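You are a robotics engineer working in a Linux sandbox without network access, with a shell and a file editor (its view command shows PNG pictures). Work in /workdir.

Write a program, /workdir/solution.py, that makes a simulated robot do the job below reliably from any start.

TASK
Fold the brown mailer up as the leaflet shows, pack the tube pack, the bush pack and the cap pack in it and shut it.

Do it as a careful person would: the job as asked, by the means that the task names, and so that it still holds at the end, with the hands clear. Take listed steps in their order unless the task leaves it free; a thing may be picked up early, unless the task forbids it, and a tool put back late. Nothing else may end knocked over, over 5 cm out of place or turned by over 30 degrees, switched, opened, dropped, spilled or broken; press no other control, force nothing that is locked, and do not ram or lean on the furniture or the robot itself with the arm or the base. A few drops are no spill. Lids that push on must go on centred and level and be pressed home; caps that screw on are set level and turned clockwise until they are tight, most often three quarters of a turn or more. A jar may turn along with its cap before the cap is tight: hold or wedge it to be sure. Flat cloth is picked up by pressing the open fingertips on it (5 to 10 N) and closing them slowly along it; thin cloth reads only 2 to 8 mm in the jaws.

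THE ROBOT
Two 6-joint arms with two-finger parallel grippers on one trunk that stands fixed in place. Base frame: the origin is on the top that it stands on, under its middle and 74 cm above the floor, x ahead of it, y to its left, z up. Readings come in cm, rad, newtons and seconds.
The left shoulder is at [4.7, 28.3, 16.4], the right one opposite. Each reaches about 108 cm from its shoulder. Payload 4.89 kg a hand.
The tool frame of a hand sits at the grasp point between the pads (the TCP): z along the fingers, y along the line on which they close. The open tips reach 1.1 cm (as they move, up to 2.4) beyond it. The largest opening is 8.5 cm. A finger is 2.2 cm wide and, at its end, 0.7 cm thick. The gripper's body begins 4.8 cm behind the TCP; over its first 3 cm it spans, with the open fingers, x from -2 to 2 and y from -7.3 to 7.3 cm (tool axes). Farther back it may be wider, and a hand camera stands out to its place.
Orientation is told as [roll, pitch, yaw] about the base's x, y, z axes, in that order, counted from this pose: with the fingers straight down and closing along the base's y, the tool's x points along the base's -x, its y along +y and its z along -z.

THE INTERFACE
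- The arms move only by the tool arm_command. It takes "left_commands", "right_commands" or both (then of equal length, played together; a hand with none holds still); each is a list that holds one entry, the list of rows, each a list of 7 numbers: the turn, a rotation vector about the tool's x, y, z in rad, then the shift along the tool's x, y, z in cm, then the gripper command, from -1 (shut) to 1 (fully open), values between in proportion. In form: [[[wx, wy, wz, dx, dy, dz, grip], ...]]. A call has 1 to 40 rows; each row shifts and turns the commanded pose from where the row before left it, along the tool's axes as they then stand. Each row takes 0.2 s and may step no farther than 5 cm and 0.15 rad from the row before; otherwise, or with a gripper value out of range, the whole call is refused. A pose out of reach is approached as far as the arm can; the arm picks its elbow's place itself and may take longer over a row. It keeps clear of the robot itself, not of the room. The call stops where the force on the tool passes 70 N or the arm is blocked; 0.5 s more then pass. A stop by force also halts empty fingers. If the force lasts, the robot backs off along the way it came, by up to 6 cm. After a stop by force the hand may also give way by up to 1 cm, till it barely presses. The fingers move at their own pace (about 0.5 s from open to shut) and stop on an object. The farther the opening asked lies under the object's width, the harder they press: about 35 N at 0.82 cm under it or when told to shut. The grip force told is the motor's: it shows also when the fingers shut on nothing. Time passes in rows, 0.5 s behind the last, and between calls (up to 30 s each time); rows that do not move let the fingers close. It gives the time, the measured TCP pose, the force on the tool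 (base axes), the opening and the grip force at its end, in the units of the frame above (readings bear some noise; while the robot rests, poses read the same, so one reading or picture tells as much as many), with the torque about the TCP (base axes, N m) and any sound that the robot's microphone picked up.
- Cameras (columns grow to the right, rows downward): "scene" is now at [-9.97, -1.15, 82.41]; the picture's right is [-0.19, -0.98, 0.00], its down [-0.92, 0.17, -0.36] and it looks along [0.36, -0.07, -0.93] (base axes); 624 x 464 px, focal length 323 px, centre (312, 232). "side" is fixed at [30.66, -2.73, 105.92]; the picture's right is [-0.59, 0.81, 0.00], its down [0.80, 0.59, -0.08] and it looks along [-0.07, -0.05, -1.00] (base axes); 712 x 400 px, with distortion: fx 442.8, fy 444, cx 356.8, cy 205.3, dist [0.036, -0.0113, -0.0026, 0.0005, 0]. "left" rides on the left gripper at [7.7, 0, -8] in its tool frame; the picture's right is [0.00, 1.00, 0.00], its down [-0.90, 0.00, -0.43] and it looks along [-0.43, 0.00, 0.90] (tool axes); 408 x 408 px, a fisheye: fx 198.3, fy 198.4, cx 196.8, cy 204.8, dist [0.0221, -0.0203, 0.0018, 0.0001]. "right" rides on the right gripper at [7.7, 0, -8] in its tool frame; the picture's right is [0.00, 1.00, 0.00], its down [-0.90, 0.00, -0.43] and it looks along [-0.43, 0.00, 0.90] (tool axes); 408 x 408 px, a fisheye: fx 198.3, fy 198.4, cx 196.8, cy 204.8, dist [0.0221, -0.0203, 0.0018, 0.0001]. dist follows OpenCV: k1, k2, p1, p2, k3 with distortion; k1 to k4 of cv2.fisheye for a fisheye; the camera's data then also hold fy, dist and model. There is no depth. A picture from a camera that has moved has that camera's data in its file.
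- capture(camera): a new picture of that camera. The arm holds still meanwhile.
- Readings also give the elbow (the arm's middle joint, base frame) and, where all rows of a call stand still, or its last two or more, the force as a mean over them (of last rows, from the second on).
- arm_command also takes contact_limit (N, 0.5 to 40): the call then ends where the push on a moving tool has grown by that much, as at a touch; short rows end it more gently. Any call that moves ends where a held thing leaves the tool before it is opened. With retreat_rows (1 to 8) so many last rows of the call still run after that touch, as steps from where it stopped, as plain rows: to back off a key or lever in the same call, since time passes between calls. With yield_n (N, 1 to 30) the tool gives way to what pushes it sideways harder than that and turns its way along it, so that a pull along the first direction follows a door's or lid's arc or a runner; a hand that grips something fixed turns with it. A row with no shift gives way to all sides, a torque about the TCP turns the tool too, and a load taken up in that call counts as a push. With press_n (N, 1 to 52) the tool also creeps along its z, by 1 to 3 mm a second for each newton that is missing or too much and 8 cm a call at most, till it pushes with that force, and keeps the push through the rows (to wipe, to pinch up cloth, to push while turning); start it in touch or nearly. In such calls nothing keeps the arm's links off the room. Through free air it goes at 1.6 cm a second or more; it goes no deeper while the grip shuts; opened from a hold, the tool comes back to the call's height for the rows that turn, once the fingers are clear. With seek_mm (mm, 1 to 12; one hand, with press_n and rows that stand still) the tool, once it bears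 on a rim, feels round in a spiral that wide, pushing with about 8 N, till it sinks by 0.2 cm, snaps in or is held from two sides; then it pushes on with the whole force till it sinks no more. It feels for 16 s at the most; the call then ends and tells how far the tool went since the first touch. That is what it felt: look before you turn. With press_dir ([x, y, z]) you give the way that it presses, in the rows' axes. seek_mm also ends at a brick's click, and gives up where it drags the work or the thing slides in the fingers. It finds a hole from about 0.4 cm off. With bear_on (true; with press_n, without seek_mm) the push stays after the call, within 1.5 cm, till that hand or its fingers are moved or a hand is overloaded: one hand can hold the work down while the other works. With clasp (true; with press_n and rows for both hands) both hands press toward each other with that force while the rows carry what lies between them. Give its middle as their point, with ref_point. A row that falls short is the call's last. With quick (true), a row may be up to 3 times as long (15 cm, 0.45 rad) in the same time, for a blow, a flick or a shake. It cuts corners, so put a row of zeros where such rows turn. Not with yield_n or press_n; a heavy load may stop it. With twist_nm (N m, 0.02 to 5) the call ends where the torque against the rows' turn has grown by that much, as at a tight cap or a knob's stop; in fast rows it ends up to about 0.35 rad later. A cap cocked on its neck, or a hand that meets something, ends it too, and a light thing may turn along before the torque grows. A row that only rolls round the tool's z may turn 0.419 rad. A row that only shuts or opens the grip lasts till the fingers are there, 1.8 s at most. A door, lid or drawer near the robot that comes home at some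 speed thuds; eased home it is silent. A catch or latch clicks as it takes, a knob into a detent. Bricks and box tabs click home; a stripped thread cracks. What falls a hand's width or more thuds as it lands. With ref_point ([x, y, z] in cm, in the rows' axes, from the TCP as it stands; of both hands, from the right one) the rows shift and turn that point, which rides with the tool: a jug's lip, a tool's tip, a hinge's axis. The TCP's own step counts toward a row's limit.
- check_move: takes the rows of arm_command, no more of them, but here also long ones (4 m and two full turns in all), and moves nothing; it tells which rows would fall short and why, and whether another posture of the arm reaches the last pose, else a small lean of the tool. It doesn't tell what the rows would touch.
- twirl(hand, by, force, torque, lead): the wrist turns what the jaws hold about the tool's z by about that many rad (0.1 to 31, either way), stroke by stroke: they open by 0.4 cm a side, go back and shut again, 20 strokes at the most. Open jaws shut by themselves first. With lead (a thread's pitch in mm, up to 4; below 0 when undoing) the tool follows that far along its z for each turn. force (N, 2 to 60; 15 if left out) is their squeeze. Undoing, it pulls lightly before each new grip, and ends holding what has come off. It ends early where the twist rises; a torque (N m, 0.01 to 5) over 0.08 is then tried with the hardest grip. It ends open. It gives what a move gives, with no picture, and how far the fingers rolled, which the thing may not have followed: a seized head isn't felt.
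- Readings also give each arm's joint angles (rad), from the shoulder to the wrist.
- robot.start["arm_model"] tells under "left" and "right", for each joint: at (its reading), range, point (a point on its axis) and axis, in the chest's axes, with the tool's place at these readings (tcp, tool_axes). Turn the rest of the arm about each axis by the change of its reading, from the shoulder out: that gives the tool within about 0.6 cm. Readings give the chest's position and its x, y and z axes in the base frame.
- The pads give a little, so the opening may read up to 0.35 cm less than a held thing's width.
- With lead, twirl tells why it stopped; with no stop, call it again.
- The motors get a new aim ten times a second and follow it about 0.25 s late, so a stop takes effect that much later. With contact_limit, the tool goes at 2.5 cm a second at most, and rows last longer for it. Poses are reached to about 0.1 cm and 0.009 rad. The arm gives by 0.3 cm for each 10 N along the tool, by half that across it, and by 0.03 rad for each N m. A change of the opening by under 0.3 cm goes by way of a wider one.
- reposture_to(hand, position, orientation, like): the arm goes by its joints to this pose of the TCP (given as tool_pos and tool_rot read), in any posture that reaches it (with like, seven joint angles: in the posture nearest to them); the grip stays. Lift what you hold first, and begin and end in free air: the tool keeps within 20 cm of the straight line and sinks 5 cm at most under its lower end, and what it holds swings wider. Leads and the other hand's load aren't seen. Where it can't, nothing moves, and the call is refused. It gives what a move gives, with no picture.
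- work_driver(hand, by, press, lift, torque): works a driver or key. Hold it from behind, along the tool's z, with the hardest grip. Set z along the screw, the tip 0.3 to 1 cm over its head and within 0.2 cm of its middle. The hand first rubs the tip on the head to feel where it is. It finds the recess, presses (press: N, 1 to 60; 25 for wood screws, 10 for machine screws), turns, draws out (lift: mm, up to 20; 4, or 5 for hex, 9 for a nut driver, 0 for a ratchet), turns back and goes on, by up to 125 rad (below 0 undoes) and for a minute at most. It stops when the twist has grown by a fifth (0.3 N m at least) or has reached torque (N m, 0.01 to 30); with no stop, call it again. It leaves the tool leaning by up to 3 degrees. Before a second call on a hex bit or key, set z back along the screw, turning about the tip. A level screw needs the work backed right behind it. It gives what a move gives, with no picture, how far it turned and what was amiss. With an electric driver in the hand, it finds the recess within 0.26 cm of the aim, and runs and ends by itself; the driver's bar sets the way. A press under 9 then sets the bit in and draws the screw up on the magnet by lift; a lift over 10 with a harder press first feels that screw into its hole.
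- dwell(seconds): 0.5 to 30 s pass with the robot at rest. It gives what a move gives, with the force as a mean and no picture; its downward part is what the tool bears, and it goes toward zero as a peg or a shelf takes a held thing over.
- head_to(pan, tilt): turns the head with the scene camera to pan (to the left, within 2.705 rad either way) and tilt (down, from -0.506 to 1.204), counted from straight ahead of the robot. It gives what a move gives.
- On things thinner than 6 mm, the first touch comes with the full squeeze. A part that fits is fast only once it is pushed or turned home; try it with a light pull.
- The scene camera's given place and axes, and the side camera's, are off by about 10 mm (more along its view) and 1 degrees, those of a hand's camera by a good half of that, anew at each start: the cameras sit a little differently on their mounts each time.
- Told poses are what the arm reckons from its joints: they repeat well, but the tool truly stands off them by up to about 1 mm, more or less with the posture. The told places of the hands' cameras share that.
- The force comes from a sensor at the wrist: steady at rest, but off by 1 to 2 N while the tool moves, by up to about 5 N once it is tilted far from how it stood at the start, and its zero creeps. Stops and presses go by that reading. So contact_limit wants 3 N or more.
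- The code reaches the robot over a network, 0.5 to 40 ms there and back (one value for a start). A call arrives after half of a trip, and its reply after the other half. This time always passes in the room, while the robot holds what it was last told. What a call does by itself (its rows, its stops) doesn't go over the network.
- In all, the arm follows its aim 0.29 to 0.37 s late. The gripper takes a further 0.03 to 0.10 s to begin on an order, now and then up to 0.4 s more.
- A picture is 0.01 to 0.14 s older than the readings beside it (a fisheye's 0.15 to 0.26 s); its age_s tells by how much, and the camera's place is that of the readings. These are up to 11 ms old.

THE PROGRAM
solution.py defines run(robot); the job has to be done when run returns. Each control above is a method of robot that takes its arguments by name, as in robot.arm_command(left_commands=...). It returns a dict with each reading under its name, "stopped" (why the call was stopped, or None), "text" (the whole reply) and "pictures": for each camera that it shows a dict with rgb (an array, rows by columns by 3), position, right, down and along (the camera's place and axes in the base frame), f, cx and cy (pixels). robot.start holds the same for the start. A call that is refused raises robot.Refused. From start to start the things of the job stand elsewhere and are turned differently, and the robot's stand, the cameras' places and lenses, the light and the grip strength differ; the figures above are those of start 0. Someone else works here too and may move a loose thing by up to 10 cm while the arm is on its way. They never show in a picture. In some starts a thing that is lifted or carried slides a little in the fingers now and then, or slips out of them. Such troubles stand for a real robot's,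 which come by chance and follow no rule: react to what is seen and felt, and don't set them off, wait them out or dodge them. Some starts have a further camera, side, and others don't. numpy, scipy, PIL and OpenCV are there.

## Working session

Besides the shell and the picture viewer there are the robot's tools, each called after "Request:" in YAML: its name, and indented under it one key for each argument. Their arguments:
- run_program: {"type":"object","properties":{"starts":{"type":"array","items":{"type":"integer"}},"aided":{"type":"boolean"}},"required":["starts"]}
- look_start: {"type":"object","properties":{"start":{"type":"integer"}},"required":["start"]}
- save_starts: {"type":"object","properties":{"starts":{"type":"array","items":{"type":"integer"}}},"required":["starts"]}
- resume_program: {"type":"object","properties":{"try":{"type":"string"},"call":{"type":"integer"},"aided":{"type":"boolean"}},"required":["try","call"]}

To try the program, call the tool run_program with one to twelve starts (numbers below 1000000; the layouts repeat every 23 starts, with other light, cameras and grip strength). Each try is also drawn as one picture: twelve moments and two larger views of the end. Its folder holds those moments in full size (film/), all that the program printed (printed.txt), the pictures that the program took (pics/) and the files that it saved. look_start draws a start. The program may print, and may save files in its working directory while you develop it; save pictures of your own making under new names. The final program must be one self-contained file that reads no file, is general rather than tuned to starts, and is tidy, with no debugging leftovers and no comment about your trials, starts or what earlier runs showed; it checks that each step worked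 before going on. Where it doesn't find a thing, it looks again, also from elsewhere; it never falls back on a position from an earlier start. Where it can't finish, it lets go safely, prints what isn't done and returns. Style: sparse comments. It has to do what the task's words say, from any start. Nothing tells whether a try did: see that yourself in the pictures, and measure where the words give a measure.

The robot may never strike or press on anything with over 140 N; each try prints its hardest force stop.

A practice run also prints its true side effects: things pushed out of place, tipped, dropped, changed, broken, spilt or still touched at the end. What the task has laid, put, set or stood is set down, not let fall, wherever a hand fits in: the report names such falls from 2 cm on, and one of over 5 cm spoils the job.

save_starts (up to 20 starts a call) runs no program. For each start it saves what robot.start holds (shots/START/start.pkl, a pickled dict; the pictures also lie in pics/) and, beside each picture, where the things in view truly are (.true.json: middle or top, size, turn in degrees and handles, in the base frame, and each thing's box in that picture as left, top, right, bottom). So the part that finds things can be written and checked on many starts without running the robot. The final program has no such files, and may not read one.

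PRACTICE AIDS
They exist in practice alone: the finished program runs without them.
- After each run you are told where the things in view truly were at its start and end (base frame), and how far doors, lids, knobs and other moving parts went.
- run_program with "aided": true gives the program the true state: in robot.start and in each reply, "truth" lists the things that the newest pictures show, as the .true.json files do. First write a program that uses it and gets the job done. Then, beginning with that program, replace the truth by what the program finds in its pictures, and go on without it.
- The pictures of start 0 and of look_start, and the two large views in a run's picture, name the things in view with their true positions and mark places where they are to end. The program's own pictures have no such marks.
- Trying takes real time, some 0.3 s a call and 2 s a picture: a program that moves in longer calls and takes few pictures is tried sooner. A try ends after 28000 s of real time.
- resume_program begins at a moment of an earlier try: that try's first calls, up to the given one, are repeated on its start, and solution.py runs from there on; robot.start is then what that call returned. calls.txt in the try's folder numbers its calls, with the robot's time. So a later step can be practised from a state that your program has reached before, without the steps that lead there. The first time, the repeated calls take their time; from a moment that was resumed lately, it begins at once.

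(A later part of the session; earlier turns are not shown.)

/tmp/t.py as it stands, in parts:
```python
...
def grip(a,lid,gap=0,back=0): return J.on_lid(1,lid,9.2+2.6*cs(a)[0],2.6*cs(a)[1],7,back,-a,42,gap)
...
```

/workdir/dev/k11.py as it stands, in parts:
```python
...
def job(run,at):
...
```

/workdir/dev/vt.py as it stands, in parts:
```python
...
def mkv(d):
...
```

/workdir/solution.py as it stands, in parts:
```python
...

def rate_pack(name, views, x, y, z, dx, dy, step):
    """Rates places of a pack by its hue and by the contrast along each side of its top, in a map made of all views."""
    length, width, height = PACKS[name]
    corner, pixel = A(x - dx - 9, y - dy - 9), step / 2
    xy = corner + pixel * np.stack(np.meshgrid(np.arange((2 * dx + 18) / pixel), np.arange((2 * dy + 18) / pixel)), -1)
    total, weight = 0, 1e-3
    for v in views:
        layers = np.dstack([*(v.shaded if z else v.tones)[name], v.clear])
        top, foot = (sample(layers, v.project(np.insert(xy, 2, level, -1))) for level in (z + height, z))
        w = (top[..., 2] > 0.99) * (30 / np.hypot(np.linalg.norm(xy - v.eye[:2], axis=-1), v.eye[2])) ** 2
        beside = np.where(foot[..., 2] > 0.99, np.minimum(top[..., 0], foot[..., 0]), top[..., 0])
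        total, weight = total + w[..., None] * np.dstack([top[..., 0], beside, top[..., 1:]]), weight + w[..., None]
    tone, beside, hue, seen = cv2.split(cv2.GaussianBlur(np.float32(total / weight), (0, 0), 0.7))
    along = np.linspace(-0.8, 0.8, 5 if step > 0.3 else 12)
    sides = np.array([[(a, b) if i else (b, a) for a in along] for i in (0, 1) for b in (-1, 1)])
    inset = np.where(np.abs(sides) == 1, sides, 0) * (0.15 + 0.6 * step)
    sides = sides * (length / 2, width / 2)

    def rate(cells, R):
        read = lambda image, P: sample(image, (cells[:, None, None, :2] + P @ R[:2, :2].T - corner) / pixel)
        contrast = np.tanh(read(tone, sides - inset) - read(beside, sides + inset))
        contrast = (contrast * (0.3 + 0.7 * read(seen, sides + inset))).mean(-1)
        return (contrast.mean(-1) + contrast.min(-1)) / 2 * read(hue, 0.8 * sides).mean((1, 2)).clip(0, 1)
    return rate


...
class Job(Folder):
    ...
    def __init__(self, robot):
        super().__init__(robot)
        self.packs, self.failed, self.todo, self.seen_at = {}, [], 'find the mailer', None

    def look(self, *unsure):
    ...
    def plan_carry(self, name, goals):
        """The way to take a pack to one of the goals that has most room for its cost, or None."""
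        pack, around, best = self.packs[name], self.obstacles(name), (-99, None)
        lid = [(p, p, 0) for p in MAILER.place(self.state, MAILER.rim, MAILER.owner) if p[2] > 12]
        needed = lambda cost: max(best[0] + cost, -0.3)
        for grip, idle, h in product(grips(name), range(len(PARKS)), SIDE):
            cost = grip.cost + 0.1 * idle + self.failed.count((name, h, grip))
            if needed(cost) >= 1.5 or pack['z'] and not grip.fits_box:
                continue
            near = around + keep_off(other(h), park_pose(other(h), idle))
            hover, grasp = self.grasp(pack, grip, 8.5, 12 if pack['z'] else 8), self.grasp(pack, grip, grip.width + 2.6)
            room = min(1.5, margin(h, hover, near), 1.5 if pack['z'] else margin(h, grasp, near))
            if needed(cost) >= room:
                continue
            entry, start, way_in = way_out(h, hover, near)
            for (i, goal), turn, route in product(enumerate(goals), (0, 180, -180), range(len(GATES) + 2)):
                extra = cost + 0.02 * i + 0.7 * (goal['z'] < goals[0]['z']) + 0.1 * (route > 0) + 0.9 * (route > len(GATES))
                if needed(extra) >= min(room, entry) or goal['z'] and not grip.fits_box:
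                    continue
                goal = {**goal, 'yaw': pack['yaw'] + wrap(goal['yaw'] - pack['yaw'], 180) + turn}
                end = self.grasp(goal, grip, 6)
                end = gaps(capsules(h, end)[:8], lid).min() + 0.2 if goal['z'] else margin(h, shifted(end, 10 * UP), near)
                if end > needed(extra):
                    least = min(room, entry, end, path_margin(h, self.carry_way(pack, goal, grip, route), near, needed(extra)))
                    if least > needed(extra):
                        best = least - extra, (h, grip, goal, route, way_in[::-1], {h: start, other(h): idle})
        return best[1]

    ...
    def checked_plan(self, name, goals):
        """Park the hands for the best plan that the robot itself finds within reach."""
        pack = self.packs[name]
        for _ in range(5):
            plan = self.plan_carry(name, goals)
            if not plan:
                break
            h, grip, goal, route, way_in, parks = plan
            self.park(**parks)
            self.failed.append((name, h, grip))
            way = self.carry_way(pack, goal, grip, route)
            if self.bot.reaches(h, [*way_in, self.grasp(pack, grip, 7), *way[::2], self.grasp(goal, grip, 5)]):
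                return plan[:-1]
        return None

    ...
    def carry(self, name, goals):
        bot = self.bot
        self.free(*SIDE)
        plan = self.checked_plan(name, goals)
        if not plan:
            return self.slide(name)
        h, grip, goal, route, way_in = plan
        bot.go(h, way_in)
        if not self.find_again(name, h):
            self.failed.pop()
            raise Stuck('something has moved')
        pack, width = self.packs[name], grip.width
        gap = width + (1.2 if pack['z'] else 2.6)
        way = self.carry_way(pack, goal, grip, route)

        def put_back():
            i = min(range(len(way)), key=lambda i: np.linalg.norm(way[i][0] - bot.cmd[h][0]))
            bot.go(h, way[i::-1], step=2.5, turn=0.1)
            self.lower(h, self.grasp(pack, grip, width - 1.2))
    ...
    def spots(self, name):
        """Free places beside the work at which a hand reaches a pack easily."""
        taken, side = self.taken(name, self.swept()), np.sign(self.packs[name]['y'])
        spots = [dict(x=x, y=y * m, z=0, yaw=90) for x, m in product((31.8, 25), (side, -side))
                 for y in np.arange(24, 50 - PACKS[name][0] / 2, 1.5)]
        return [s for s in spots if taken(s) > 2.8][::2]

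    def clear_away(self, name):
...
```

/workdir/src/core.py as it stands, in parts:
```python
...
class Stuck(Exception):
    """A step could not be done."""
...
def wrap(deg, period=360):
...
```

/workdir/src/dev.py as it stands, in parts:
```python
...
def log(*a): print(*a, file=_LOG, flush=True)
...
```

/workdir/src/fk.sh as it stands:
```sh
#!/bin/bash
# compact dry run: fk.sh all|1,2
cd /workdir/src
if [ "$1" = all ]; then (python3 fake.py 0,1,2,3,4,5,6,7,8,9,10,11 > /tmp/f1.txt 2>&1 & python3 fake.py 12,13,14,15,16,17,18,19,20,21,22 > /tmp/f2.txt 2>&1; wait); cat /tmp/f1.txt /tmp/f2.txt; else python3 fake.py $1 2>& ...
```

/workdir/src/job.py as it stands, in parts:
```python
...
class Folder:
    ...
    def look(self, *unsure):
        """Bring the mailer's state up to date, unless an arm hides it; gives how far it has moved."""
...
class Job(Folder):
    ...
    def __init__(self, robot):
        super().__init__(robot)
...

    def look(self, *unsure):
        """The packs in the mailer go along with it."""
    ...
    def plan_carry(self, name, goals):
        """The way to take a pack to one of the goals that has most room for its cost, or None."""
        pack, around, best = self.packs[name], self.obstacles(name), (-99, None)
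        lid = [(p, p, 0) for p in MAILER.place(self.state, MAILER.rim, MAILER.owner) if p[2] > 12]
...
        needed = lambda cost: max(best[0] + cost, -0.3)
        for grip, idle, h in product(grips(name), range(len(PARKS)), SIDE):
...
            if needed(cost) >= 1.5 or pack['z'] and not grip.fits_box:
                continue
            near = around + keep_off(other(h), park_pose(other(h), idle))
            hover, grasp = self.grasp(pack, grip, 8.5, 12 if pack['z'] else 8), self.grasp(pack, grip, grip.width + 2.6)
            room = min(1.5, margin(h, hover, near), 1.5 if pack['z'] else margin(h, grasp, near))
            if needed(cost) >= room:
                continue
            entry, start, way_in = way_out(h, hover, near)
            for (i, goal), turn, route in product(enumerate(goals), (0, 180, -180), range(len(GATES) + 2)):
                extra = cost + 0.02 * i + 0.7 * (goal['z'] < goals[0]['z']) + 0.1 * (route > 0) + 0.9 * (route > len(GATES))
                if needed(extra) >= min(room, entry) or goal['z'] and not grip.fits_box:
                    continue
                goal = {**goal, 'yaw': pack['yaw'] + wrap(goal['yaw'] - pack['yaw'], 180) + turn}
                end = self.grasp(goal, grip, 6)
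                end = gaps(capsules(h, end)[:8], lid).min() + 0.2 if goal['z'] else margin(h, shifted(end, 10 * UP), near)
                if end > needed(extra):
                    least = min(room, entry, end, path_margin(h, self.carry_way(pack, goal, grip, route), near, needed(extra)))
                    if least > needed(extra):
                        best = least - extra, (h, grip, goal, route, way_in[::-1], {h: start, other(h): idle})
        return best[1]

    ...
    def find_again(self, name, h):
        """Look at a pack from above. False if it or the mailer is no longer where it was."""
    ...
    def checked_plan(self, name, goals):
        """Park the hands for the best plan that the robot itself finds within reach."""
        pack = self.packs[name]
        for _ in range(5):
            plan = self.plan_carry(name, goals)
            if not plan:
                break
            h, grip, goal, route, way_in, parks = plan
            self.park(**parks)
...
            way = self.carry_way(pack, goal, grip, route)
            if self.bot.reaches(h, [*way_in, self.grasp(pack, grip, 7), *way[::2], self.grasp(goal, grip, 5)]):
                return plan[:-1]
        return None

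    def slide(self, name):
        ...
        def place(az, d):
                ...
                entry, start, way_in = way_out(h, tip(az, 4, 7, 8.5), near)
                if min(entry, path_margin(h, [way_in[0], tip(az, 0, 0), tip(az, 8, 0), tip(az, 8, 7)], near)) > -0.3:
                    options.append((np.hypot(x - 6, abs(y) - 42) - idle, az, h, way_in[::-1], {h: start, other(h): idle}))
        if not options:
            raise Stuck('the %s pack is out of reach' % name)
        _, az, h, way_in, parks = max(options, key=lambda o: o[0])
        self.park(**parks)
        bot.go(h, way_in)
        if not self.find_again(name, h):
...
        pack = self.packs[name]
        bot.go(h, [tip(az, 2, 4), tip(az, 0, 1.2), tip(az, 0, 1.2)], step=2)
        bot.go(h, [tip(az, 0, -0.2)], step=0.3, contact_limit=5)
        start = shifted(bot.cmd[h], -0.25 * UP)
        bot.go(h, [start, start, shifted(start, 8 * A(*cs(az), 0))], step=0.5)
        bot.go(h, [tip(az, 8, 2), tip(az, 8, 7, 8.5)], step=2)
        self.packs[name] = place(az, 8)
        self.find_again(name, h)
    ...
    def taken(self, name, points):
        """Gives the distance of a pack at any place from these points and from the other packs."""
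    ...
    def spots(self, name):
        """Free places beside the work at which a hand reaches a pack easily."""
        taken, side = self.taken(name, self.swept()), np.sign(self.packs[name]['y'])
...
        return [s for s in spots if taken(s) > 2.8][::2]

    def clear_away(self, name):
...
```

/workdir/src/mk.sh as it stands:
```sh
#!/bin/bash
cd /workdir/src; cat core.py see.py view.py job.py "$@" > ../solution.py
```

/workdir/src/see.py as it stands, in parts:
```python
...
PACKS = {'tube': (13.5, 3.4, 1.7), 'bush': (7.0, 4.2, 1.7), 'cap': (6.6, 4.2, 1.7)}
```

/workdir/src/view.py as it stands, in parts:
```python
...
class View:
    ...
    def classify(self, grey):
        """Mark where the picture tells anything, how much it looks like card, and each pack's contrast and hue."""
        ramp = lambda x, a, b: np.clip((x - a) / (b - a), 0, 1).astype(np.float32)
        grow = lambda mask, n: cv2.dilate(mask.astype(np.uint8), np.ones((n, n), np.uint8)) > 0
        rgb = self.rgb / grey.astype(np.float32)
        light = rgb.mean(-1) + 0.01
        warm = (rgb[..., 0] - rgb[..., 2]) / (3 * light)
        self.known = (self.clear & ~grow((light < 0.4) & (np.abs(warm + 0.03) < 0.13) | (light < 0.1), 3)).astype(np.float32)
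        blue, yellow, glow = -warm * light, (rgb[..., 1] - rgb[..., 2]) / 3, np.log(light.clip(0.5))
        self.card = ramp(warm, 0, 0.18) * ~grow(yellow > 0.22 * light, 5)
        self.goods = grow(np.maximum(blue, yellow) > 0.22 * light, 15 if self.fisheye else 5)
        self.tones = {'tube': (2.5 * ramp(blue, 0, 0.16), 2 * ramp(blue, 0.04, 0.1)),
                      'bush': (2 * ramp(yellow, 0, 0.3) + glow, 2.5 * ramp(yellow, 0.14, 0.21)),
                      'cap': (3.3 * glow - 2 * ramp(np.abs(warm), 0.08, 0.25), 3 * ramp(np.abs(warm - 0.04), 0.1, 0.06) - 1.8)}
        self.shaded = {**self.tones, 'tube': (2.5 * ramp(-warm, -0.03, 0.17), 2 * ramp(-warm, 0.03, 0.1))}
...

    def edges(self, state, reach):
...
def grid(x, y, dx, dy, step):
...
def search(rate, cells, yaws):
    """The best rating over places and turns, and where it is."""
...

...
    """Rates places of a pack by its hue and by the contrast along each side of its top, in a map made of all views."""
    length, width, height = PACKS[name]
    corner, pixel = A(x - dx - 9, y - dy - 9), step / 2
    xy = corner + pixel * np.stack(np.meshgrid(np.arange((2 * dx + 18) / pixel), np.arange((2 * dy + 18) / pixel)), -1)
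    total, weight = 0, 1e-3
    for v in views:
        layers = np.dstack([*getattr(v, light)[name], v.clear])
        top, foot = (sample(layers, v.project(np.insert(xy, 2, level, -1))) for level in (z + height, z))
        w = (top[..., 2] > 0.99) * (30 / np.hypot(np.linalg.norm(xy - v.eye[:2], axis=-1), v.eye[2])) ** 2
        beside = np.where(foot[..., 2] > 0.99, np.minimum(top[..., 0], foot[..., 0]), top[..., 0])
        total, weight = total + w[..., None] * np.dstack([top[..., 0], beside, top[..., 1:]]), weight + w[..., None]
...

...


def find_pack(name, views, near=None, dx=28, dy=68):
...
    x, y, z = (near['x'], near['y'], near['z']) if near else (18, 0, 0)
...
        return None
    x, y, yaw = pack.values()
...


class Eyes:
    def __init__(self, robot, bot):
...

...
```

```bash
cd /workdir/src; python3 - <<'EOF'
def rep(a,b):
    global s
    assert s.count(a)==1,(s.count(a),a); s=s.replace(a,b)
s=open('view.py').read()
rep('''        self.shaded = {**self.tones, 'tube': (2.5 * ramp(-warm, -0.03, 0.17), 2 * ramp(-warm, 0.03, 0.1))}
''','''        self.shaded = {**self.tones, 'tube': (2.5 * ramp(-warm, -0.03, 0.17), 2 * ramp(-warm, 0.03, 0.1))}
        white = ramp(rgb.min(-1), 1.35, 1.75)
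        self.glaring = {name: (np.maximum(tone, 2.5 * white), hue + 0.8 * white) for name, (tone, hue) in self.tones.items()}
''')
rep('''def rate_pack(name, views, x, y, z, dx, dy, step):''','''def rate_pack(name, views, light, x, y, z, dx, dy, step):''')
rep('''*(v.shaded if z else v.tones)[name], v.clear''','''*getattr(v, light)[name], v.clear''')
a=s.index('def find_pack'); b=s.index('class Eyes')
s=s[:a]+'''def find_pack(name, views, near=None, dx=28, dy=68):
    """Pose of a pack lying on the table or in the mailer, or None. Close to where it is expected, glare may pass for it."""
    x, y, z = (near['x'], near['y'], near['z']) if near else (18, 0, 0)
    light = 'shaded' if z else 'glaring' if dx < 5 else 'tones'
    match, pack = search(rate_pack(name, views, light, x, y, z, dx, dy, 0.7), grid(x, y, dx, dy, 0.7), np.arange(0, 180, 7.5))
    if match < (0.35 if z else (0.73 if name == 'cap' else 0.48) - 0.15 * (dx < 5)):
        return None
    x, y, yaw = pack.values()
    yaws = yaw + np.arange(-12, 13, 1.5)
    return {**search(rate_pack(name, views, light, x, y, z, 1, 1, 0.15), grid(x, y, 1.2, 1.2, 0.15), yaws)[1], 'z': z}


'''+s[b:]
open('view.py','w').write(s)
s=open('job.py').read()
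rep('''        spots = [dict(x=x, y=y * m, z=0, yaw=90) for x, m in product((31.8, 25), (side, -side))
                 for y in np.arange(24, 50 - PACKS[name][0] / 2, 1.5)]
        return [s for s in spots if taken(s) > 2.8][::2]
''','''        rows = (31.8, 25) if self.clicks[-1] else (31.8, 25, 18, 12)
        spots = [dict(x=x, y=y * m, z=0, yaw=90) for x, m in product(rows, (side, -side))
                 for y in np.arange(24, min(52 - PACKS[name][0] / 2, x + 22), 1.5)]
        return [s for s in spots if taken(s) > 2.8][::2]
''')
rep('''            cost = grip.cost + 0.1 * idle + self.failed.count((name, h, grip))
''','''            cost = grip.cost + 0.1 * idle + tried.count((h, grip))
''')
rep('''        needed = lambda cost: max(best[0] + cost, -0.3)
''','''        tried = [way for place, way in self.tried[name] if np.hypot(place['x'] - pack['x'], place['y'] - pack['y']) < 2]
        needed = lambda cost: max(best[0] + cost, -0.3)
''')
rep('''            self.failed.append((name, h, grip))
''','''            self.tried[name].append((dict(pack), (h, grip)))
''')
rep('''            self.failed.pop()
            raise Stuck('something has moved')''','''            raise Stuck('the %s pack is not seen where it was' % name)''')
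rep('''        self.failed.pop()
''','')
rep('''        if not self.find_again(name, h):
            raise Stuck('something has moved')''','''        if not self.find_again(name, h):
            raise Stuck('the %s pack is not seen where it was' % name)''')
rep('''        self.packs, self.failed, self.todo, self.seen_at = {}, [], 'find the mailer', None
''','''        self.packs, self.tried = {}, {name: [] for name in PACKS}
        self.todo, self.seen_at = 'find the mailer', None
''')
open('job.py','w').write(s)
EOF
cd /workdir; sed -i "s/j.state,j.packs,j.clicks,j.failed=d\['state'\],d\['packs'\],d\['clicks'\],\[\]/j.state,j.packs,j.clicks,j.tried=d['state'],d['packs'],d['clicks'],{n:[] for n in PACKS}/" dev/k11.py
cat > dev/k9.py <<'EOF'
exec(open('/workdir/dev/vt.py').read())
import re,os
for D in sorted(glob.glob('/workdir/runs/0[56][3904]_*')):
    run=os.path.basename(D)
    if run[:3] not in ('053','059','060','064'): continue
    L=open(D+'/log.txt').read().splitlines(); done=set()
    for i,l in enumerate(L):
        m=re.match(r'#\d+ (carry|slide)\+\d+ ([lr])',l)
        if m and i+2<len(L):
            nxt=[x for x in L[i+1:i+4] if x.startswith('   find')]
            lk=[x for x in L[i+1:i+3] if ' look ' in x]
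            if nxt and lk:
                name,k=nxt[0].split()[1:3]; d=look(run,int(k)); t=d['things'].get(name+' pack')
                if not t or t['centre'][2]>1.1 or k in done: continue
                done.add(k); V=mkv(d); v=V[1:2] if m[2]=='l' else V[2:3]; x,y=t['centre'][:2]; out=[]
                for light in ('tones','glaring'):
                    s,p=search(rate_pack(name,v,light,x,y,0,4,4,0.7),grid(x,y,4,4,0.7),np.arange(0,180,7.5))
                    _,p=search(rate_pack(name,v,light,p['x'],p['y'],0,1,1,0.15),grid(p['x'],p['y'],1.2,1.2,0.15),p['yaw']+np.arange(-12,13,1.5))
                    out+=['%.2f'%s,'%.2f'%np.hypot(p['x']-x,p['y']-y),'%.0f'%abs(wrap(p['yaw']-t['yaw'],180))]
                print(run,k,name,*out,flush=True)
EOF
timeout 560 python3 dev/k9.py > /tmp/k9.txt; wc -l /tmp/k9.txt; awk '$4<0.62||$7<0.62||$8>0.45||$9>3' /tmp/k9.txt; awk '{a[$3]+=$5;b[$3]+=$8;n[$3]++}END{for(k in a)print k,a[k]/n[k],b[k]/n[k]}' /tmp/k9.txt
```

```text
223 /tmp/k9.txt
053_start230 26 tube 0.55 0.36 3 0.83 0.22 0
053_start239 5 bush 0.56 0.21 0 0.77 0.22 0
059_start238 35 cap 0.96 0.36 0 0.60 0.22 0
059_start239 5 bush 0.56 0.11 0 0.77 0.22 2
059_start244 25 tube 0.32 0.11 1 0.34 0.11 1
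060_start460 24 tube 0.44 0.28 2 0.87 0.07 0
060_start476 8 cap 0.92 0.11 1 0.59 0.14 0
060_start476 38 cap 0.92 0.40 0 0.91 0.49 0
064_start691 27 bush 0.85 0.49 0 0.83 0.49 0
064_start691 32 cap 0.85 0.54 0 0.86 0.61 1
064_start699 5 bush 0.26 0.07 2 0.71 0.11 2
064_start699 8 bush 0.17 0.22 2 0.63 0.07 0
064_start699 11 bush 0.28 0.07 0 0.72 0.07 2
064_start699 14 bush 0.16 0.07 0 0.63 0.07 0
064_start699 17 bush 0.28 0.07 2 0.75 0.07 2
064_start699 20 bush 0.16 0.14 2 0.62 0.07 0
064_start704 25 tube 0.45 0.40 2 0.45 0.40 2
064_start704 32 cap 0.79 0.21 0 0.57 0.22 0
064_start707 28 tube 0.27 0.61 2 0.88 0.36 0
064_start707 32 tube 0.27 0.57 2 0.89 0.36 0
064_start707 36 tube 0.29 0.61 2 0.88 0.54 0
064_start707 40 tube 0.27 0.40 2 0.88 0.36 0
064_start707 44 tube 0.29 0.82 2 0.89 0.36 0
064_start708 2 bush 0.90 0.40 0 0.86 0.50 0
064_start708 43 cap 0.88 0.50 2 0.87 0.50 0
cap 0.21013 0.214675
bush 0.191892 0.198243
tube 0.221667 0.210139
```

```bash
cd /workdir/src; python3 - <<'EOF'
def rep(a,b):
    global s
    assert s.count(a)==1,(s.count(a),a); s=s.replace(a,b)
s=open('view.py').read()
rep('''        white = ramp(rgb.min(-1), 1.35, 1.75)
        self.glaring = {name: (np.maximum(tone, 2.5 * white), hue + 0.8 * white) for name, (tone, hue) in self.tones.items()}
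''','''        white, self.glaring = ramp(rgb.min(-1), 1.35, 1.75), dict(self.tones)
        for name in ('tube', 'bush'):
            tone, hue = self.tones[name]
            self.glaring[name] = np.maximum(tone, 2.5 * white), hue + 0.8 * white
''')
open('view.py','w').write(s)
EOF
cd /workdir; cat > dev/k12.py <<'EOF'
exec(open('/workdir/dev/k11.py').read().split("if __name__")[0])
j=job('064_start695','037')
for name in ('bush','cap'):
    t=time.time(); S=j.spots(name); p=j.plan_carry(name,S); print(name,[(s['x'],s['y']) for s in S], p and (p[0],p[1],p[2],p[3]), time.time()-t)
    if p: j.packs[name]=p[2]
EOF
python3 dev/k12.py; cd src; ./mk.sh dev.py x1.py; timeout 450 ./fk.sh 5,4,12,20 2>&1 | cut -c1-300 | tail
```

```text
bush [(31.8, np.float64(46.5)), (25, np.float64(46.5)), (18, np.float64(-31.5)), (18, np.float64(-34.5)), (18, np.float64(-37.5)), (12, np.float64(-24.0)), (12, np.float64(-27.0)), (12, np.float64(-30.0)), (12, np.float64(-33.0))] ('right', Grip(cost=0.15, cam=0, tilt=15, along=0, width=4.2, fits_box=True), {'x': 31.8, 'y': np.float64(46.5), 'z': 0, 'yaw': np.float64(90.0)}, 0) 0.2653055191040039
cap [(18, np.float64(-30.0)), (18, np.float64(-33.0)), (18, np.float64(-36.0)), (18, np.float64(-39.0)), (12, np.float64(-25.5)), (12, np.float64(-28.5)), (12, np.float64(-31.5))] ('left', Grip(cost=0.0, cam=0, tilt=0, along=0, width=4.2, fits_box=True), {'x': 12, 'y': np.float64(-25.5), 'z': 0, 'yaw': np.float64(90.0)}, 0) 1.4814727306365967
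 | 5: t=557 | 4: t=511 | 12: t=508 | 20: t=595 | 
```

Request:
run_program:
  starts: [695,699,707,694,696,697,701,702,703,705,706,709]
  aided: true

```text
start 695: the program ran to its end; ended at 699 s after 407 calls; force stops 0; side effects: none; picture: runs/065_start695/film.png
truly, at the start (base frame, cm): brown mailer middle [20.0, 15.0, 0.2], turned 97.0 degrees; tube pack middle [22.0, -27.3, 0.9], turned 20.0 degrees; brown mailer inside top [19.6, 14.9, 0.3], turned 97.0 degrees; bush pack middle [24.9, 40.5, 0.9], turned 151.0 degrees; cap pack middle [33.9, 32.2, 0.9], turned -157.0 degrees; brown mailer left front ear middle [30.4, 3.5, 0.2], turned to -0.0 degrees (shut 90.0, open 0.0); brown mailer front wall middle [29.1, 16.0, 0.2], turned to 0.0 degrees (shut 90.0, open 0.0); brown mailer left outer wall middle [21.6, 1.5, 0.2], turned to -0.0 degrees (shut 90.0, open 0.0); brown mailer left wall top middle [22.0, -2.1, 0.2], turned to 0.0 degrees (shut 90.0, open 0.0); brown mailer left inner wall middle [22.4, -5.6, 0.2], turned to 0.0 degrees (shut 90.0, open 0.0); brown mailer right front ear middle [27.5, 28.6, 0.2], turned to -0.0 degrees (shut 90.0, open 0.0)
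truly, at the end (base frame, cm): brown mailer middle [17.6, -0.2, 0.2], turned 89.0 degrees; tube pack middle [13.6, 0.3, 1.2], turned -91.0 degrees; brown mailer inside top [17.2, -0.2, 0.3], turned 89.0 degrees; bush pack middle [18.4, 4.3, 1.2], turned 90.0 degrees; cap pack middle [18.6, -4.4, 1.2], turned -92.0 degrees; brown mailer right wall top middle [17.9, 9.8, 6.7], turned to 83.2 degrees (shut 90.0, open 0.0); brown mailer left wall top middle [17.4, -10.2, 6.7], turned to 87.8 degrees (shut 90.0, open 0.0); brown mailer left front ear middle [21.0, -10.3, 3.5], turned to 89.5 degrees (shut 90.0, open 0.0); brown mailer right front ear middle [21.5, 9.7, 3.5], turned to 89.5 degrees (shut 90.0, open 0.0); brown mailer right outer wall middle [17.9, 10.1, 3.4], turned to 89.6 degrees (shut 90.0, open 0.0); brown mailer left outer wall middle [17.4, -10.6, 3.4], turned to 89.6 degrees (shut 90.0, open 0.0); brown mailer left lid wing middle [17.4, -9.4, 4.2], turned to 89.0 degrees (shut 90.0, open 0.0); brown mailer right lid wing middle [17.8, 9.0, 4.2], turned to 89.0 degrees (shut 90.0, open 0.0); brown mailer right inner wall middle [17.9, 9.4, 3.5], turned to 96.2 degrees (shut 90.0, open 0.0); brown mailer left inner wall middle [17.4, -9.8, 3.5], turned to 91.6 degrees (shut 90.0, open 0.0); brown mailer right back ear middle [14.7, 9.9, 3.2], turned to 89.5 degrees (shut 90.0, open 0.0)
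truly, parts that move: brown mailer left front ear turns from 90 (shut) to 0 (open) degrees: -0 at the start, -23.7 to 147.4 on the way, 89.5 at the end; brown mailer front wall turns from 90 (shut) to 0 (open) degrees: 0 at the start, -18.7 to 146.7 on the way, 84.1 at the end; brown mailer left outer wall turns from 90 (shut) to 0 (open) degrees: -0 at the start, -2.3 to 90.6 on the way, 89.6 at the end; brown mailer left wall top turns from 90 (shut) to 0 (open) degrees: 0 at the start, -0.5 to 90.4 on the way, 87.8 at the end; brown mailer left inner wall turns from 90 (shut) to 0 (open) degrees: 0 at the start, 0 to 144.8 on the way, 91.6 at the end; brown mailer right front ear turns from 90 (shut) to 0 (open) degrees: -0 at the start, -23.7 to 149 on the way, 89.5 at the end; brown mailer right outer wall turns from 90 (shut) to 0 (open) degrees: -0 at the start, -0.1 to 92 on the way, 89.6 at the end; brown mailer right wall top turns from 90 (shut) to 0 (open) degrees: 0 at the start, -0.3 to 89.1 on the way, 83.2 at the end

start 699: the program ran to its end; ended at 817 s after 460 calls; force stops 0; side effects: none; picture: runs/065_start699/film.png
truly, at the start (base frame, cm): brown mailer middle [20.9, 6.8, 0.2], turned -125.0 degrees; tube pack middle [25.8, 37.5, 0.9], turned -92.0 degrees; brown mailer inside top [21.2, 6.5, 0.3], turned -125.0 degrees; bush pack middle [9.9, -20.8, 0.9], turned -33.0 degrees; cap pack middle [17.2, -33.4, 0.9], turned 121.0 degrees; supply carton middle [63.5, -41.0, 5.0], turned -94.0 degrees; leaflet middle [55.8, 9.5, 13.3], turned -75.0 degrees; brown mailer tuck flap middle [42.8, -8.7, 0.2], turned to -0.0 degrees (shut 90.0, open 0.0); brown mailer left lid wing middle [42.5, 5.7, 0.2], turned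 to 0.0 degrees (shut 90.0, open 0.0); brown mailer left back ear middle [35.6, 11.9, 0.2], turned to 0.0 degrees (shut 90.0, open 0.0); brown mailer left inner wall middle [32.9, 23.7, 0.2], turned to 0.0 degrees (shut 90.0, open 0.0); brown mailer left wall top middle [30.8, 20.8, 0.2], turned to 0.0 degrees (shut 90.0, open 0.0); brown mailer left outer wall middle [28.8, 17.9, 0.2], turned to -0.0 degrees (shut 90.0, open 0.0); brown mailer right lid wing middle [29.0, -13.2, 0.2], turned to 0.0 degrees (shut 90.0, open 0.0); brown mailer lid middle [35.7, -3.7, 0.2], turned to -0.0 degrees (shut 90.0, open 0.0); brown mailer back wall middle [28.4, 1.5, 0.2], turned to -0.0 degrees (shut 90.0, open 0.0)
truly, at the end (base frame, cm): brown mailer middle [18.1, 0.0, 0.2], turned 90.0 degrees; tube pack middle [14.1, 0.0, 1.2], turned -90.0 degrees; brown mailer inside top [17.7, 0.0, 0.3], turned 90.0 degrees; bush pack middle [19.0, 4.5, 1.2], turned -88.0 degrees; cap pack middle [19.2, -4.3, 1.2], turned -91.0 degrees; leaflet middle [55.8, 9.5, 13.3], turned -75.0 degrees; brown mailer right wall top middle [18.1, 10.0, 6.7], turned to 82.3 degrees (shut 90.0, open 0.0); brown mailer left wall top middle [18.1, -10.0, 6.7], turned to 87.1 degrees (shut 90.0, open 0.0); brown mailer left front ear middle [21.7, -10.0, 3.5], turned to 89.6 degrees (shut 90.0, open 0.0); brown mailer right front ear middle [21.7, 10.0, 3.5], turned to 89.5 degrees (shut 90.0, open 0.0); supply carton middle [63.5, -41.0, 5.0], turned -94.0 degrees; brown mailer left outer wall middle [18.1, -10.4, 3.4], turned to 89.6 degrees (shut 90.0, open 0.0); brown mailer right outer wall middle [18.1, 10.3, 3.4], turned to 89.6 degrees (shut 90.0, open 0.0); brown mailer left lid wing middle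 [18.0, -9.3, 4.2], turned to 89.0 degrees (shut 90.0, open 0.0); brown mailer right lid wing middle [18.0, 9.2, 4.2], turned to 89.0 degrees (shut 90.0, open 0.0); brown mailer right inner wall middle [18.1, 9.6, 3.5], turned to 97.1 degrees (shut 90.0, open 0.0)
truly, parts that move: brown mailer tuck flap turns from 90 (shut) to 0 (open) degrees: -0 at the start, -0 to 104.9 on the way, 88.6 at the end; brown mailer left lid wing turns from 90 (shut) to 0 (open) degrees: 0 at the start, 0 to 98.5 on the way, 89 at the end; brown mailer left back ear turns from 90 (shut) to 0 (open) degrees: 0 at the start, -0.2 to 129.8 on the way, 89.5 at the end; brown mailer left inner wall turns from 90 (shut) to 0 (open) degrees: 0 at the start, 0 to 144.5 on the way, 92.3 at the end; brown mailer left wall top turns from 90 (shut) to 0 (open) degrees: 0 at the start, -4.9 to 90.3 on the way, 87.1 at the end; brown mailer left outer wall turns from 90 (shut) to 0 (open) degrees: -0 at the start, -4.2 to 90.8 on the way, 89.6 at the end; brown mailer right lid wing turns from 90 (shut) to 0 (open) degrees: 0 at the start, -0.1 to 95.6 on the way, 89 at the end; brown mailer lid turns from 90 (shut) to 0 (open) degrees: -0 at the start, -0.5 to 90.6 on the way, 90.6 at the end

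start 707: the program ran to its end; ended at 689 s after 386 calls; force stops 0; side effects: none; picture: runs/065_start707/film.png
truly, at the start (base frame, cm): brown mailer middle [25.8, -3.8, 0.2], turned 67.0 degrees; tube pack middle [29.8, -36.4, 0.9], turned 143.0 degrees; brown mailer inside top [25.4, -3.6, 0.3], turned 67.0 degrees; bush pack middle [35.4, 41.0, 0.9], turned 173.0 degrees; cap pack middle [17.9, 31.2, 0.9], turned -173.0 degrees; brown mailer front wall middle [34.2, -7.3, 0.2], turned to 0.0 degrees (shut 90.0, open 0.0); brown mailer right front ear middle [39.0, 4.4, 0.2], turned to -0.0 degrees (shut 90.0, open 0.0); brown mailer left front ear middle [29.2, -18.9, 0.2], turned to -0.0 degrees (shut 90.0, open 0.0); brown mailer right inner wall middle [33.8, 15.4, 0.2], turned to 0.0 degrees (shut 90.0, open 0.0); brown mailer right wall top middle [32.4, 12.1, 0.2], turned to 0.0 degrees (shut 90.0, open 0.0); brown mailer right outer wall middle [31.0, 8.8, 0.2], turned to -0.0 degrees (shut 90.0, open 0.0)
truly, at the end (base frame, cm): brown mailer middle [18.1, -0.2, 0.2], turned 90.0 degrees; tube pack middle [14.2, -0.1, 1.2], turned 90.0 degrees; brown mailer inside top [17.7, -0.2, 0.3], turned 90.0 degrees; bush pack middle [19.4, 4.4, 1.2], turned -88.0 degrees; cap pack middle [19.2, -4.9, 1.2], turned 89.0 degrees; brown mailer left wall top middle [18.1, -10.2, 6.7], turned to 87.7 degrees (shut 90.0, open 0.0); brown mailer left front ear middle [21.7, -10.2, 3.5], turned to 89.5 degrees (shut 90.0, open 0.0); brown mailer right wall top middle [18.1, 9.8, 6.7], turned to 82.7 degrees (shut 90.0, open 0.0); brown mailer right front ear middle [21.7, 9.8, 3.5], turned to 89.5 degrees (shut 90.0, open 0.0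); brown mailer left outer wall middle [18.1, -10.5, 3.4], turned to 89.6 degrees (shut 90.0, open 0.0); brown mailer left lid wing middle [17.8, -9.4, 4.1], turned to 89.0 degrees (shut 90.0, open 0.0); brown mailer left inner wall middle [18.1, -9.8, 3.5], turned to 91.6 degrees (shut 90.0, open 0.0); brown mailer right outer wall middle [18.1, 10.2, 3.4], turned to 89.6 degrees (shut 90.0, open 0.0); brown mailer right inner wall middle [18.1, 9.5, 3.5], turned to 96.7 degrees (shut 90.0, open 0.0); brown mailer right lid wing middle [17.8, 9.1, 4.0], turned to 89.0 degrees (shut 90.0, open 0.0); brown mailer left back ear middle [14.8, -10.2, 3.3], turned to 89.5 degrees (shut 90.0, open 0.0)
truly, parts that move: brown mailer front wall turns from 90 (shut) to 0 (open) degrees: 0 at the start, -17.1 to 134.9 on the way, 84 at the end; brown mailer right front ear turns from 90 (shut) to 0 (open) degrees: -0 at the start, -0.9 to 151.3 on the way, 89.5 at the end; brown mailer left front ear turns from 90 (shut) to 0 (open) degrees: -0 at the start, -0.8 to 148.8 on the way, 89.5 at the end; brown mailer right inner wall turns from 90 (shut) to 0 (open) degrees: 0 at the start, 0 to 143.4 on the way, 96.7 at the end; brown mailer right wall top turns from 90 (shut) to 0 (open) degrees: 0 at the start, -0.3 to 89.6 on the way, 82.7 at the end; brown mailer right outer wall turns from 90 (shut) to 0 (open) degrees: -0 at the start, -0 to 91.1 on the way, 89.6 at the end; brown mailer left outer wall turns from 90 (shut) to 0 (open) degrees: -0 at the start, -1.8 to 90.4 on the way, 89.6 at the end; brown mailer right back ear turns from 90 (shut) to 0 (open) degrees: 0 at the start, 0 to 129.8 on the way, 89.5 at the end

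start 694: the program ran to its end; ended at 617 s after 351 calls; force stops 0; side effects: none; picture: runs/065_start694/film.png
truly, at the start (base frame, cm): brown mailer middle [18.3, -5.5, 0.2], turned 80.0 degrees; tube pack middle [23.2, -55.7, 0.9], turned -28.0 degrees; brown mailer inside top [17.9, -5.4, 0.3], turned 80.0 degrees; bush pack middle [23.4, 31.7, 0.9], turned 175.0 degrees; cap pack middle [28.5, 23.3, 0.9], turned 167.0 degrees; brown mailer right front ear middle [29.3, 5.5, 0.2], turned to -0.0 degrees (shut 90.0, open 0.0)
truly, at the end (base frame, cm): brown mailer middle [17.8, -0.1, 0.2], turned 90.0 degrees; tube pack middle [13.8, -0.4, 1.2], turned -90.0 degrees; brown mailer inside top [17.4, -0.1, 0.3], turned 90.0 degrees; bush pack middle [18.7, 4.3, 1.2], turned 91.0 degrees; cap pack middle [19.1, -4.3, 1.2], turned 88.0 degrees; brown mailer left wall top middle [17.8, -10.1, 6.7], turned to 89.3 degrees (shut 90.0, open 0.0); brown mailer right wall top middle [17.9, 9.9, 6.7], turned to 84.8 degrees (shut 90.0, open 0.0); brown mailer left front ear middle [21.4, -10.1, 3.5], turned to 89.5 degrees (shut 90.0, open 0.0); brown mailer right front ear middle [21.5, 9.9, 3.5], turned to 89.5 degrees (shut 90.0, open 0.0); brown mailer left outer wall middle [17.8, -10.4, 3.4], turned to 89.6 degrees (shut 90.0, open 0.0); brown mailer left lid wing middle [17.9, -9.3, 4.2], turned to 88.7 degrees (shut 90.0, open 0.0); brown mailer right outer wall middle [17.9, 10.3, 3.4], turned to 89.6 degrees (shut 90.0, open 0.0); brown mailer right lid wing middle [17.9, 9.2, 4.2], turned to 88.9 degrees (shut 90.0, open 0.0); brown mailer left inner wall middle [17.8, -9.7, 3.5], turned to 90.4 degrees (shut 90.0, open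 0.0); brown mailer right inner wall middle [17.9, 9.6, 3.5], turned to 94.6 degrees (shut 90.0, open 0.0); brown mailer left back ear middle [14.6, -10.1, 3.2], turned to 89.5 degrees (shut 90.0, open 0.0)
truly, parts that move: brown mailer right front ear turns from 90 (shut) to 0 (open) degrees: -0 at the start, -22.1 to 147.3 on the way, 89.5 at the end; brown mailer left front ear turns from 90 (shut) to 0 (open) degrees: -0 at the start, -22.1 to 150.3 on the way, 89.5 at the end; brown mailer right inner wall turns from 90 (shut) to 0 (open) degrees: 0 at the start, 0 to 143.2 on the way, 94.6 at the end; brown mailer right wall top turns from 90 (shut) to 0 (open) degrees: 0 at the start, -0.3 to 90.9 on the way, 84.8 at the end; brown mailer front wall turns from 90 (shut) to 0 (open) degrees: 0 at the start, -17.9 to 146.1 on the way, 84.3 at the end; brown mailer right outer wall turns from 90 (shut) to 0 (open) degrees: -0 at the start, -2.1 to 90.5 on the way, 89.6 at the end; brown mailer left outer wall turns from 90 (shut) to 0 (open) degrees: -0 at the start, -0 to 90.5 on the way, 89.6 at the end; brown mailer left wall top turns from 90 (shut) to 0 (open) degrees: 0 at the start, -0.4 to 91.9 on the way, 89.3 at the end

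start 696: the program ran to its end; ended at 660 s after 378 calls; force stops 0; side effects: none; picture: runs/065_start696/film.png
truly, at the start (base frame, cm): brown mailer middle [21.3, 1.4, 0.2], turned 117.0 degrees; tube pack middle [15.3, -29.5, 0.9], turned 170.0 degrees; brown mailer inside top [20.9, 1.2, 0.3], turned 117.0 degrees; bush pack middle [27.5, 36.5, 0.9], turned 176.0 degrees; cap pack middle [17.1, 36.2, 0.9], turned 58.0 degrees; brown mailer left front ear middle [35.1, -5.7, 0.2], turned to -0.0 degrees (shut 90.0, open 0.0); brown mailer front wall middle [29.4, 5.6, 0.2], turned to 0.0 degrees (shut 90.0, open 0.0); brown mailer left outer wall middle [27.5, -10.7, 0.2], turned to -0.0 degrees (shut 90.0, open 0.0); brown mailer left wall top middle [29.2, -13.9, 0.2], turned to 0.0 degrees (shut 90.0, open 0.0); brown mailer left inner wall middle [30.8, -17.0, 0.2], turned to 0.0 degrees (shut 90.0, open 0.0); brown mailer right front ear middle [23.5, 16.8, 0.2], turned to -0.0 degrees (shut 90.0, open 0.0); brown mailer left back ear middle [19.1, -13.9, 0.2], turned to 0.0 degrees (shut 90.0, open 0.0); brown mailer back wall middle [13.2, -2.8, 0.2], turned to -0.0 degrees (shut 90.0, open 0.0); brown mailer right outer wall middle [15.1, 13.5, 0.2], turned to -0.0 degrees (shut 90.0, open 0.0)
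truly, at the end (base frame, cm): brown mailer middle [17.9, -0.2, 0.2], turned 89.0 degrees; tube pack middle [13.9, -0.2, 1.2], turned -91.0 degrees; brown mailer inside top [17.5, -0.2, 0.3], turned 89.0 degrees; bush pack middle [18.9, 4.3, 1.2], turned -90.0 degrees; cap pack middle [19.3, -4.3, 1.2], turned 90.0 degrees; brown mailer right wall top middle [18.0, 9.8, 6.7], turned to 83.4 degrees (shut 90.0, open 0.0); brown mailer left wall top middle [17.7, -10.2, 6.7], turned to 87.1 degrees (shut 90.0, open 0.0); brown mailer left front ear middle [21.3, -10.2, 3.5], turned to 89.5 degrees (shut 90.0, open 0.0); brown mailer right front ear middle [21.6, 9.8, 3.5], turned to 89.5 degrees (shut 90.0, open 0.0); brown mailer right outer wall middle [18.0, 10.2, 3.4], turned to 89.6 degrees (shut 90.0, open 0.0); brown mailer left outer wall middle [17.7, -10.5, 3.4], turned to 89.6 degrees (shut 90.0, open 0.0); brown mailer right lid wing middle [18.0, 9.1, 4.2], turned to 89.0 degrees (shut 90.0, open 0.0); brown mailer left lid wing middle [17.8, -9.4, 4.2], turned to 89.0 degrees (shut 90.0, open 0.0); brown mailer right inner wall middle [18.0, 9.5, 3.5], turned to 96.0 degrees (shut 90.0, open 0.0); brown mailer left inner wall middle [17.7, -9.8, 3.5], turned to 92.3 degrees (shut 90.0, open 0.0); brown mailer right back ear middle [14.8, 9.9, 3.2], turned to 89.5 degrees (shut 90.0, open 0.0)
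truly, parts that move: brown mailer left front ear turns from 90 (shut) to 0 (open) degrees: -0 at the start, -23.2 to 147.8 on the way, 89.5 at the end; brown mailer front wall turns from 90 (shut) to 0 (open) degrees: 0 at the start, -17.7 to 146.5 on the way, 84 at the end; brown mailer left outer wall turns from 90 (shut) to 0 (open) degrees: -0 at the start, -0 to 90.4 on the way, 89.6 at the end; brown mailer left wall top turns from 90 (shut) to 0 (open) degrees: 0 at the start, -0.3 to 90.7 on the way, 87.1 at the end; brown mailer left inner wall turns from 90 (shut) to 0 (open) degrees: 0 at the start, 0 to 143.3 on the way, 92.3 at the end; brown mailer right front ear turns from 90 (shut) to 0 (open) degrees: -0 at the start, -23.2 to 145.1 on the way, 89.5 at the end; brown mailer left back ear turns from 90 (shut) to 0 (open) degrees: 0 at the start, 0 to 129.5 on the way, 89.5 at the end; brown mailer back wall turns from 90 (shut) to 0 (open) degrees: -0 at the start, -0 to 137.1 on the way, 91.2 at the end

start 697: the program ran to its end; ended at 679 s after 375 calls; force stops 0; side effects: none; picture: runs/065_start697/film.png
truly, at the start (base frame, cm): brown mailer middle [18.9, -4.8, 0.2], turned 104.0 degrees; tube pack middle [20.3, -44.9, 0.9], turned -119.0 degrees; brown mailer inside top [18.5, -4.9, 0.3], turned 104.0 degrees; bush pack middle [18.7, 25.1, 0.9], turned 15.0 degrees; cap pack middle [5.9, 22.8, 0.9], turned -15.0 degrees; brown mailer left front ear middle [30.6, -15.0, 0.2], turned to -0.0 degrees (shut 90.0, open 0.0); brown mailer left inner wall middle [23.8, -24.9, 0.2], turned to 0.0 degrees (shut 90.0, open 0.0); brown mailer left wall top middle [22.9, -21.5, 0.2], turned to 0.0 degrees (shut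 90.0, open 0.0); brown mailer left outer wall middle [22.1, -18.0, 0.2], turned to -0.0 degrees (shut 90.0, open 0.0); brown mailer front wall middle [27.8, -2.7, 0.2], turned to 0.0 degrees (shut 90.0, open 0.0)
truly, at the end (base frame, cm): brown mailer middle [17.7, -0.1, 0.2], turned 91.0 degrees; tube pack middle [13.7, 0.0, 1.2], turned 91.0 degrees; brown mailer inside top [17.3, -0.1, 0.3], turned 91.0 degrees; bush pack middle [18.6, 5.1, 1.2], turned 93.0 degrees; cap pack middle [18.9, -4.0, 1.2], turned -89.0 degrees; brown mailer left wall top middle [17.8, -10.1, 6.7], turned to 89.0 degrees (shut 90.0, open 0.0); brown mailer right wall top middle [17.6, 10.0, 6.7], turned to 87.2 degrees (shut 90.0, open 0.0); brown mailer left front ear middle [21.4, -10.0, 3.5], turned to 89.5 degrees (shut 90.0, open 0.0); brown mailer right front ear middle [21.2, 10.0, 3.5], turned to 89.5 degrees (shut 90.0, open 0.0); brown mailer left outer wall middle [17.8, -10.4, 3.4], turned to 89.6 degrees (shut 90.0, open 0.0); brown mailer right outer wall middle [17.6, 10.3, 3.4], turned to 89.6 degrees (shut 90.0, open 0.0); brown mailer left lid wing middle [17.7, -9.3, 4.0], turned to 88.7 degrees (shut 90.0, open 0.0); brown mailer left inner wall middle [17.8, -9.7, 3.5], turned to 90.7 degrees (shut 90.0, open 0.0); brown mailer right lid wing middle [17.5, 9.2, 4.0], turned to 88.8 degrees (shut 90.0, open 0.0); brown mailer right inner wall middle [17.6, 9.6, 3.5], turned to 92.5 degrees (shut 90.0, open 0.0); brown mailer left back ear middle [14.6, -10.1, 3.2], turned to 89.5 degrees (shut 90.0, open 0.0)
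truly, parts that move: brown mailer left front ear turns from 90 (shut) to 0 (open) degrees: -0 at the start, -22.3 to 149.4 on the way, 89.5 at the end; brown mailer left inner wall turns from 90 (shut) to 0 (open) degrees: 0 at the start, 0 to 143.9 on the way, 90.7 at the end; brown mailer left wall top turns from 90 (shut) to 0 (open) degrees: 0 at the start, -0.3 to 91.9 on the way, 89 at the end; brown mailer left outer wall turns from 90 (shut) to 0 (open) degrees: -0 at the start, -0 to 90.4 on the way, 89.6 at the end; brown mailer front wall turns from 90 (shut) to 0 (open) degrees: 0 at the start, -17.3 to 146.1 on the way, 84.2 at the end; brown mailer right front ear turns from 90 (shut) to 0 (open) degrees: -0 at the start, -22.3 to 148.8 on the way, 89.5 at the end; brown mailer right wall top turns from 90 (shut) to 0 (open) degrees: 0 at the start, -0.2 to 93.5 on the way, 87.2 at the end; brown mailer right inner wall turns from 90 (shut) to 0 (open) degrees: 0 at the start, 0 to 143.9 on the way, 92.5 at the end

start 701: the program ran to its end; ended at 399 s after 229 calls; force stops 0; side effects: none; picture: runs/065_start701/film.png
truly, at the start (base frame, cm): brown mailer middle [22.5, 7.4, 0.2], turned 106.0 degrees; tube pack middle [19.4, -41.3, 0.9], turned -107.0 degrees; brown mailer inside top [22.1, 7.3, 0.3], turned 106.0 degrees; bush pack middle [29.8, 40.9, 0.9], turned 144.0 degrees; cap pack middle [29.5, 30.4, 0.9], turned 43.0 degrees; brown mailer left front ear middle [34.7, -2.1, 0.2], turned to -0.0 degrees (shut 90.0, open 0.0); brown mailer left inner wall middle [28.3, -12.4, 0.2], turned to 0.0 degrees (shut 90.0, open 0.0); brown mailer left wall top middle [27.3, -9.1, 0.2], turned to 0.0 degrees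 (shut 90.0, open 0.0); brown mailer left outer wall middle [26.3, -5.6, 0.2], turned to -0.0 degrees (shut 90.0, open 0.0); brown mailer front wall middle [31.3, 10.0, 0.2], turned to 0.0 degrees (shut 90.0, open 0.0)
truly, at the end (base frame, cm): brown mailer middle [56.1, 11.2, -64.1], turned 53.0 degrees; tube pack middle [19.4, -41.3, 0.9], turned -107.0 degrees; brown mailer inside top [56.4, 11.0, -63.9], turned 53.0 degrees; bush pack middle [29.8, 40.9, 0.9], turned 144.0 degrees; cap pack middle [31.8, -34.5, 0.9], turned -90.0 degrees
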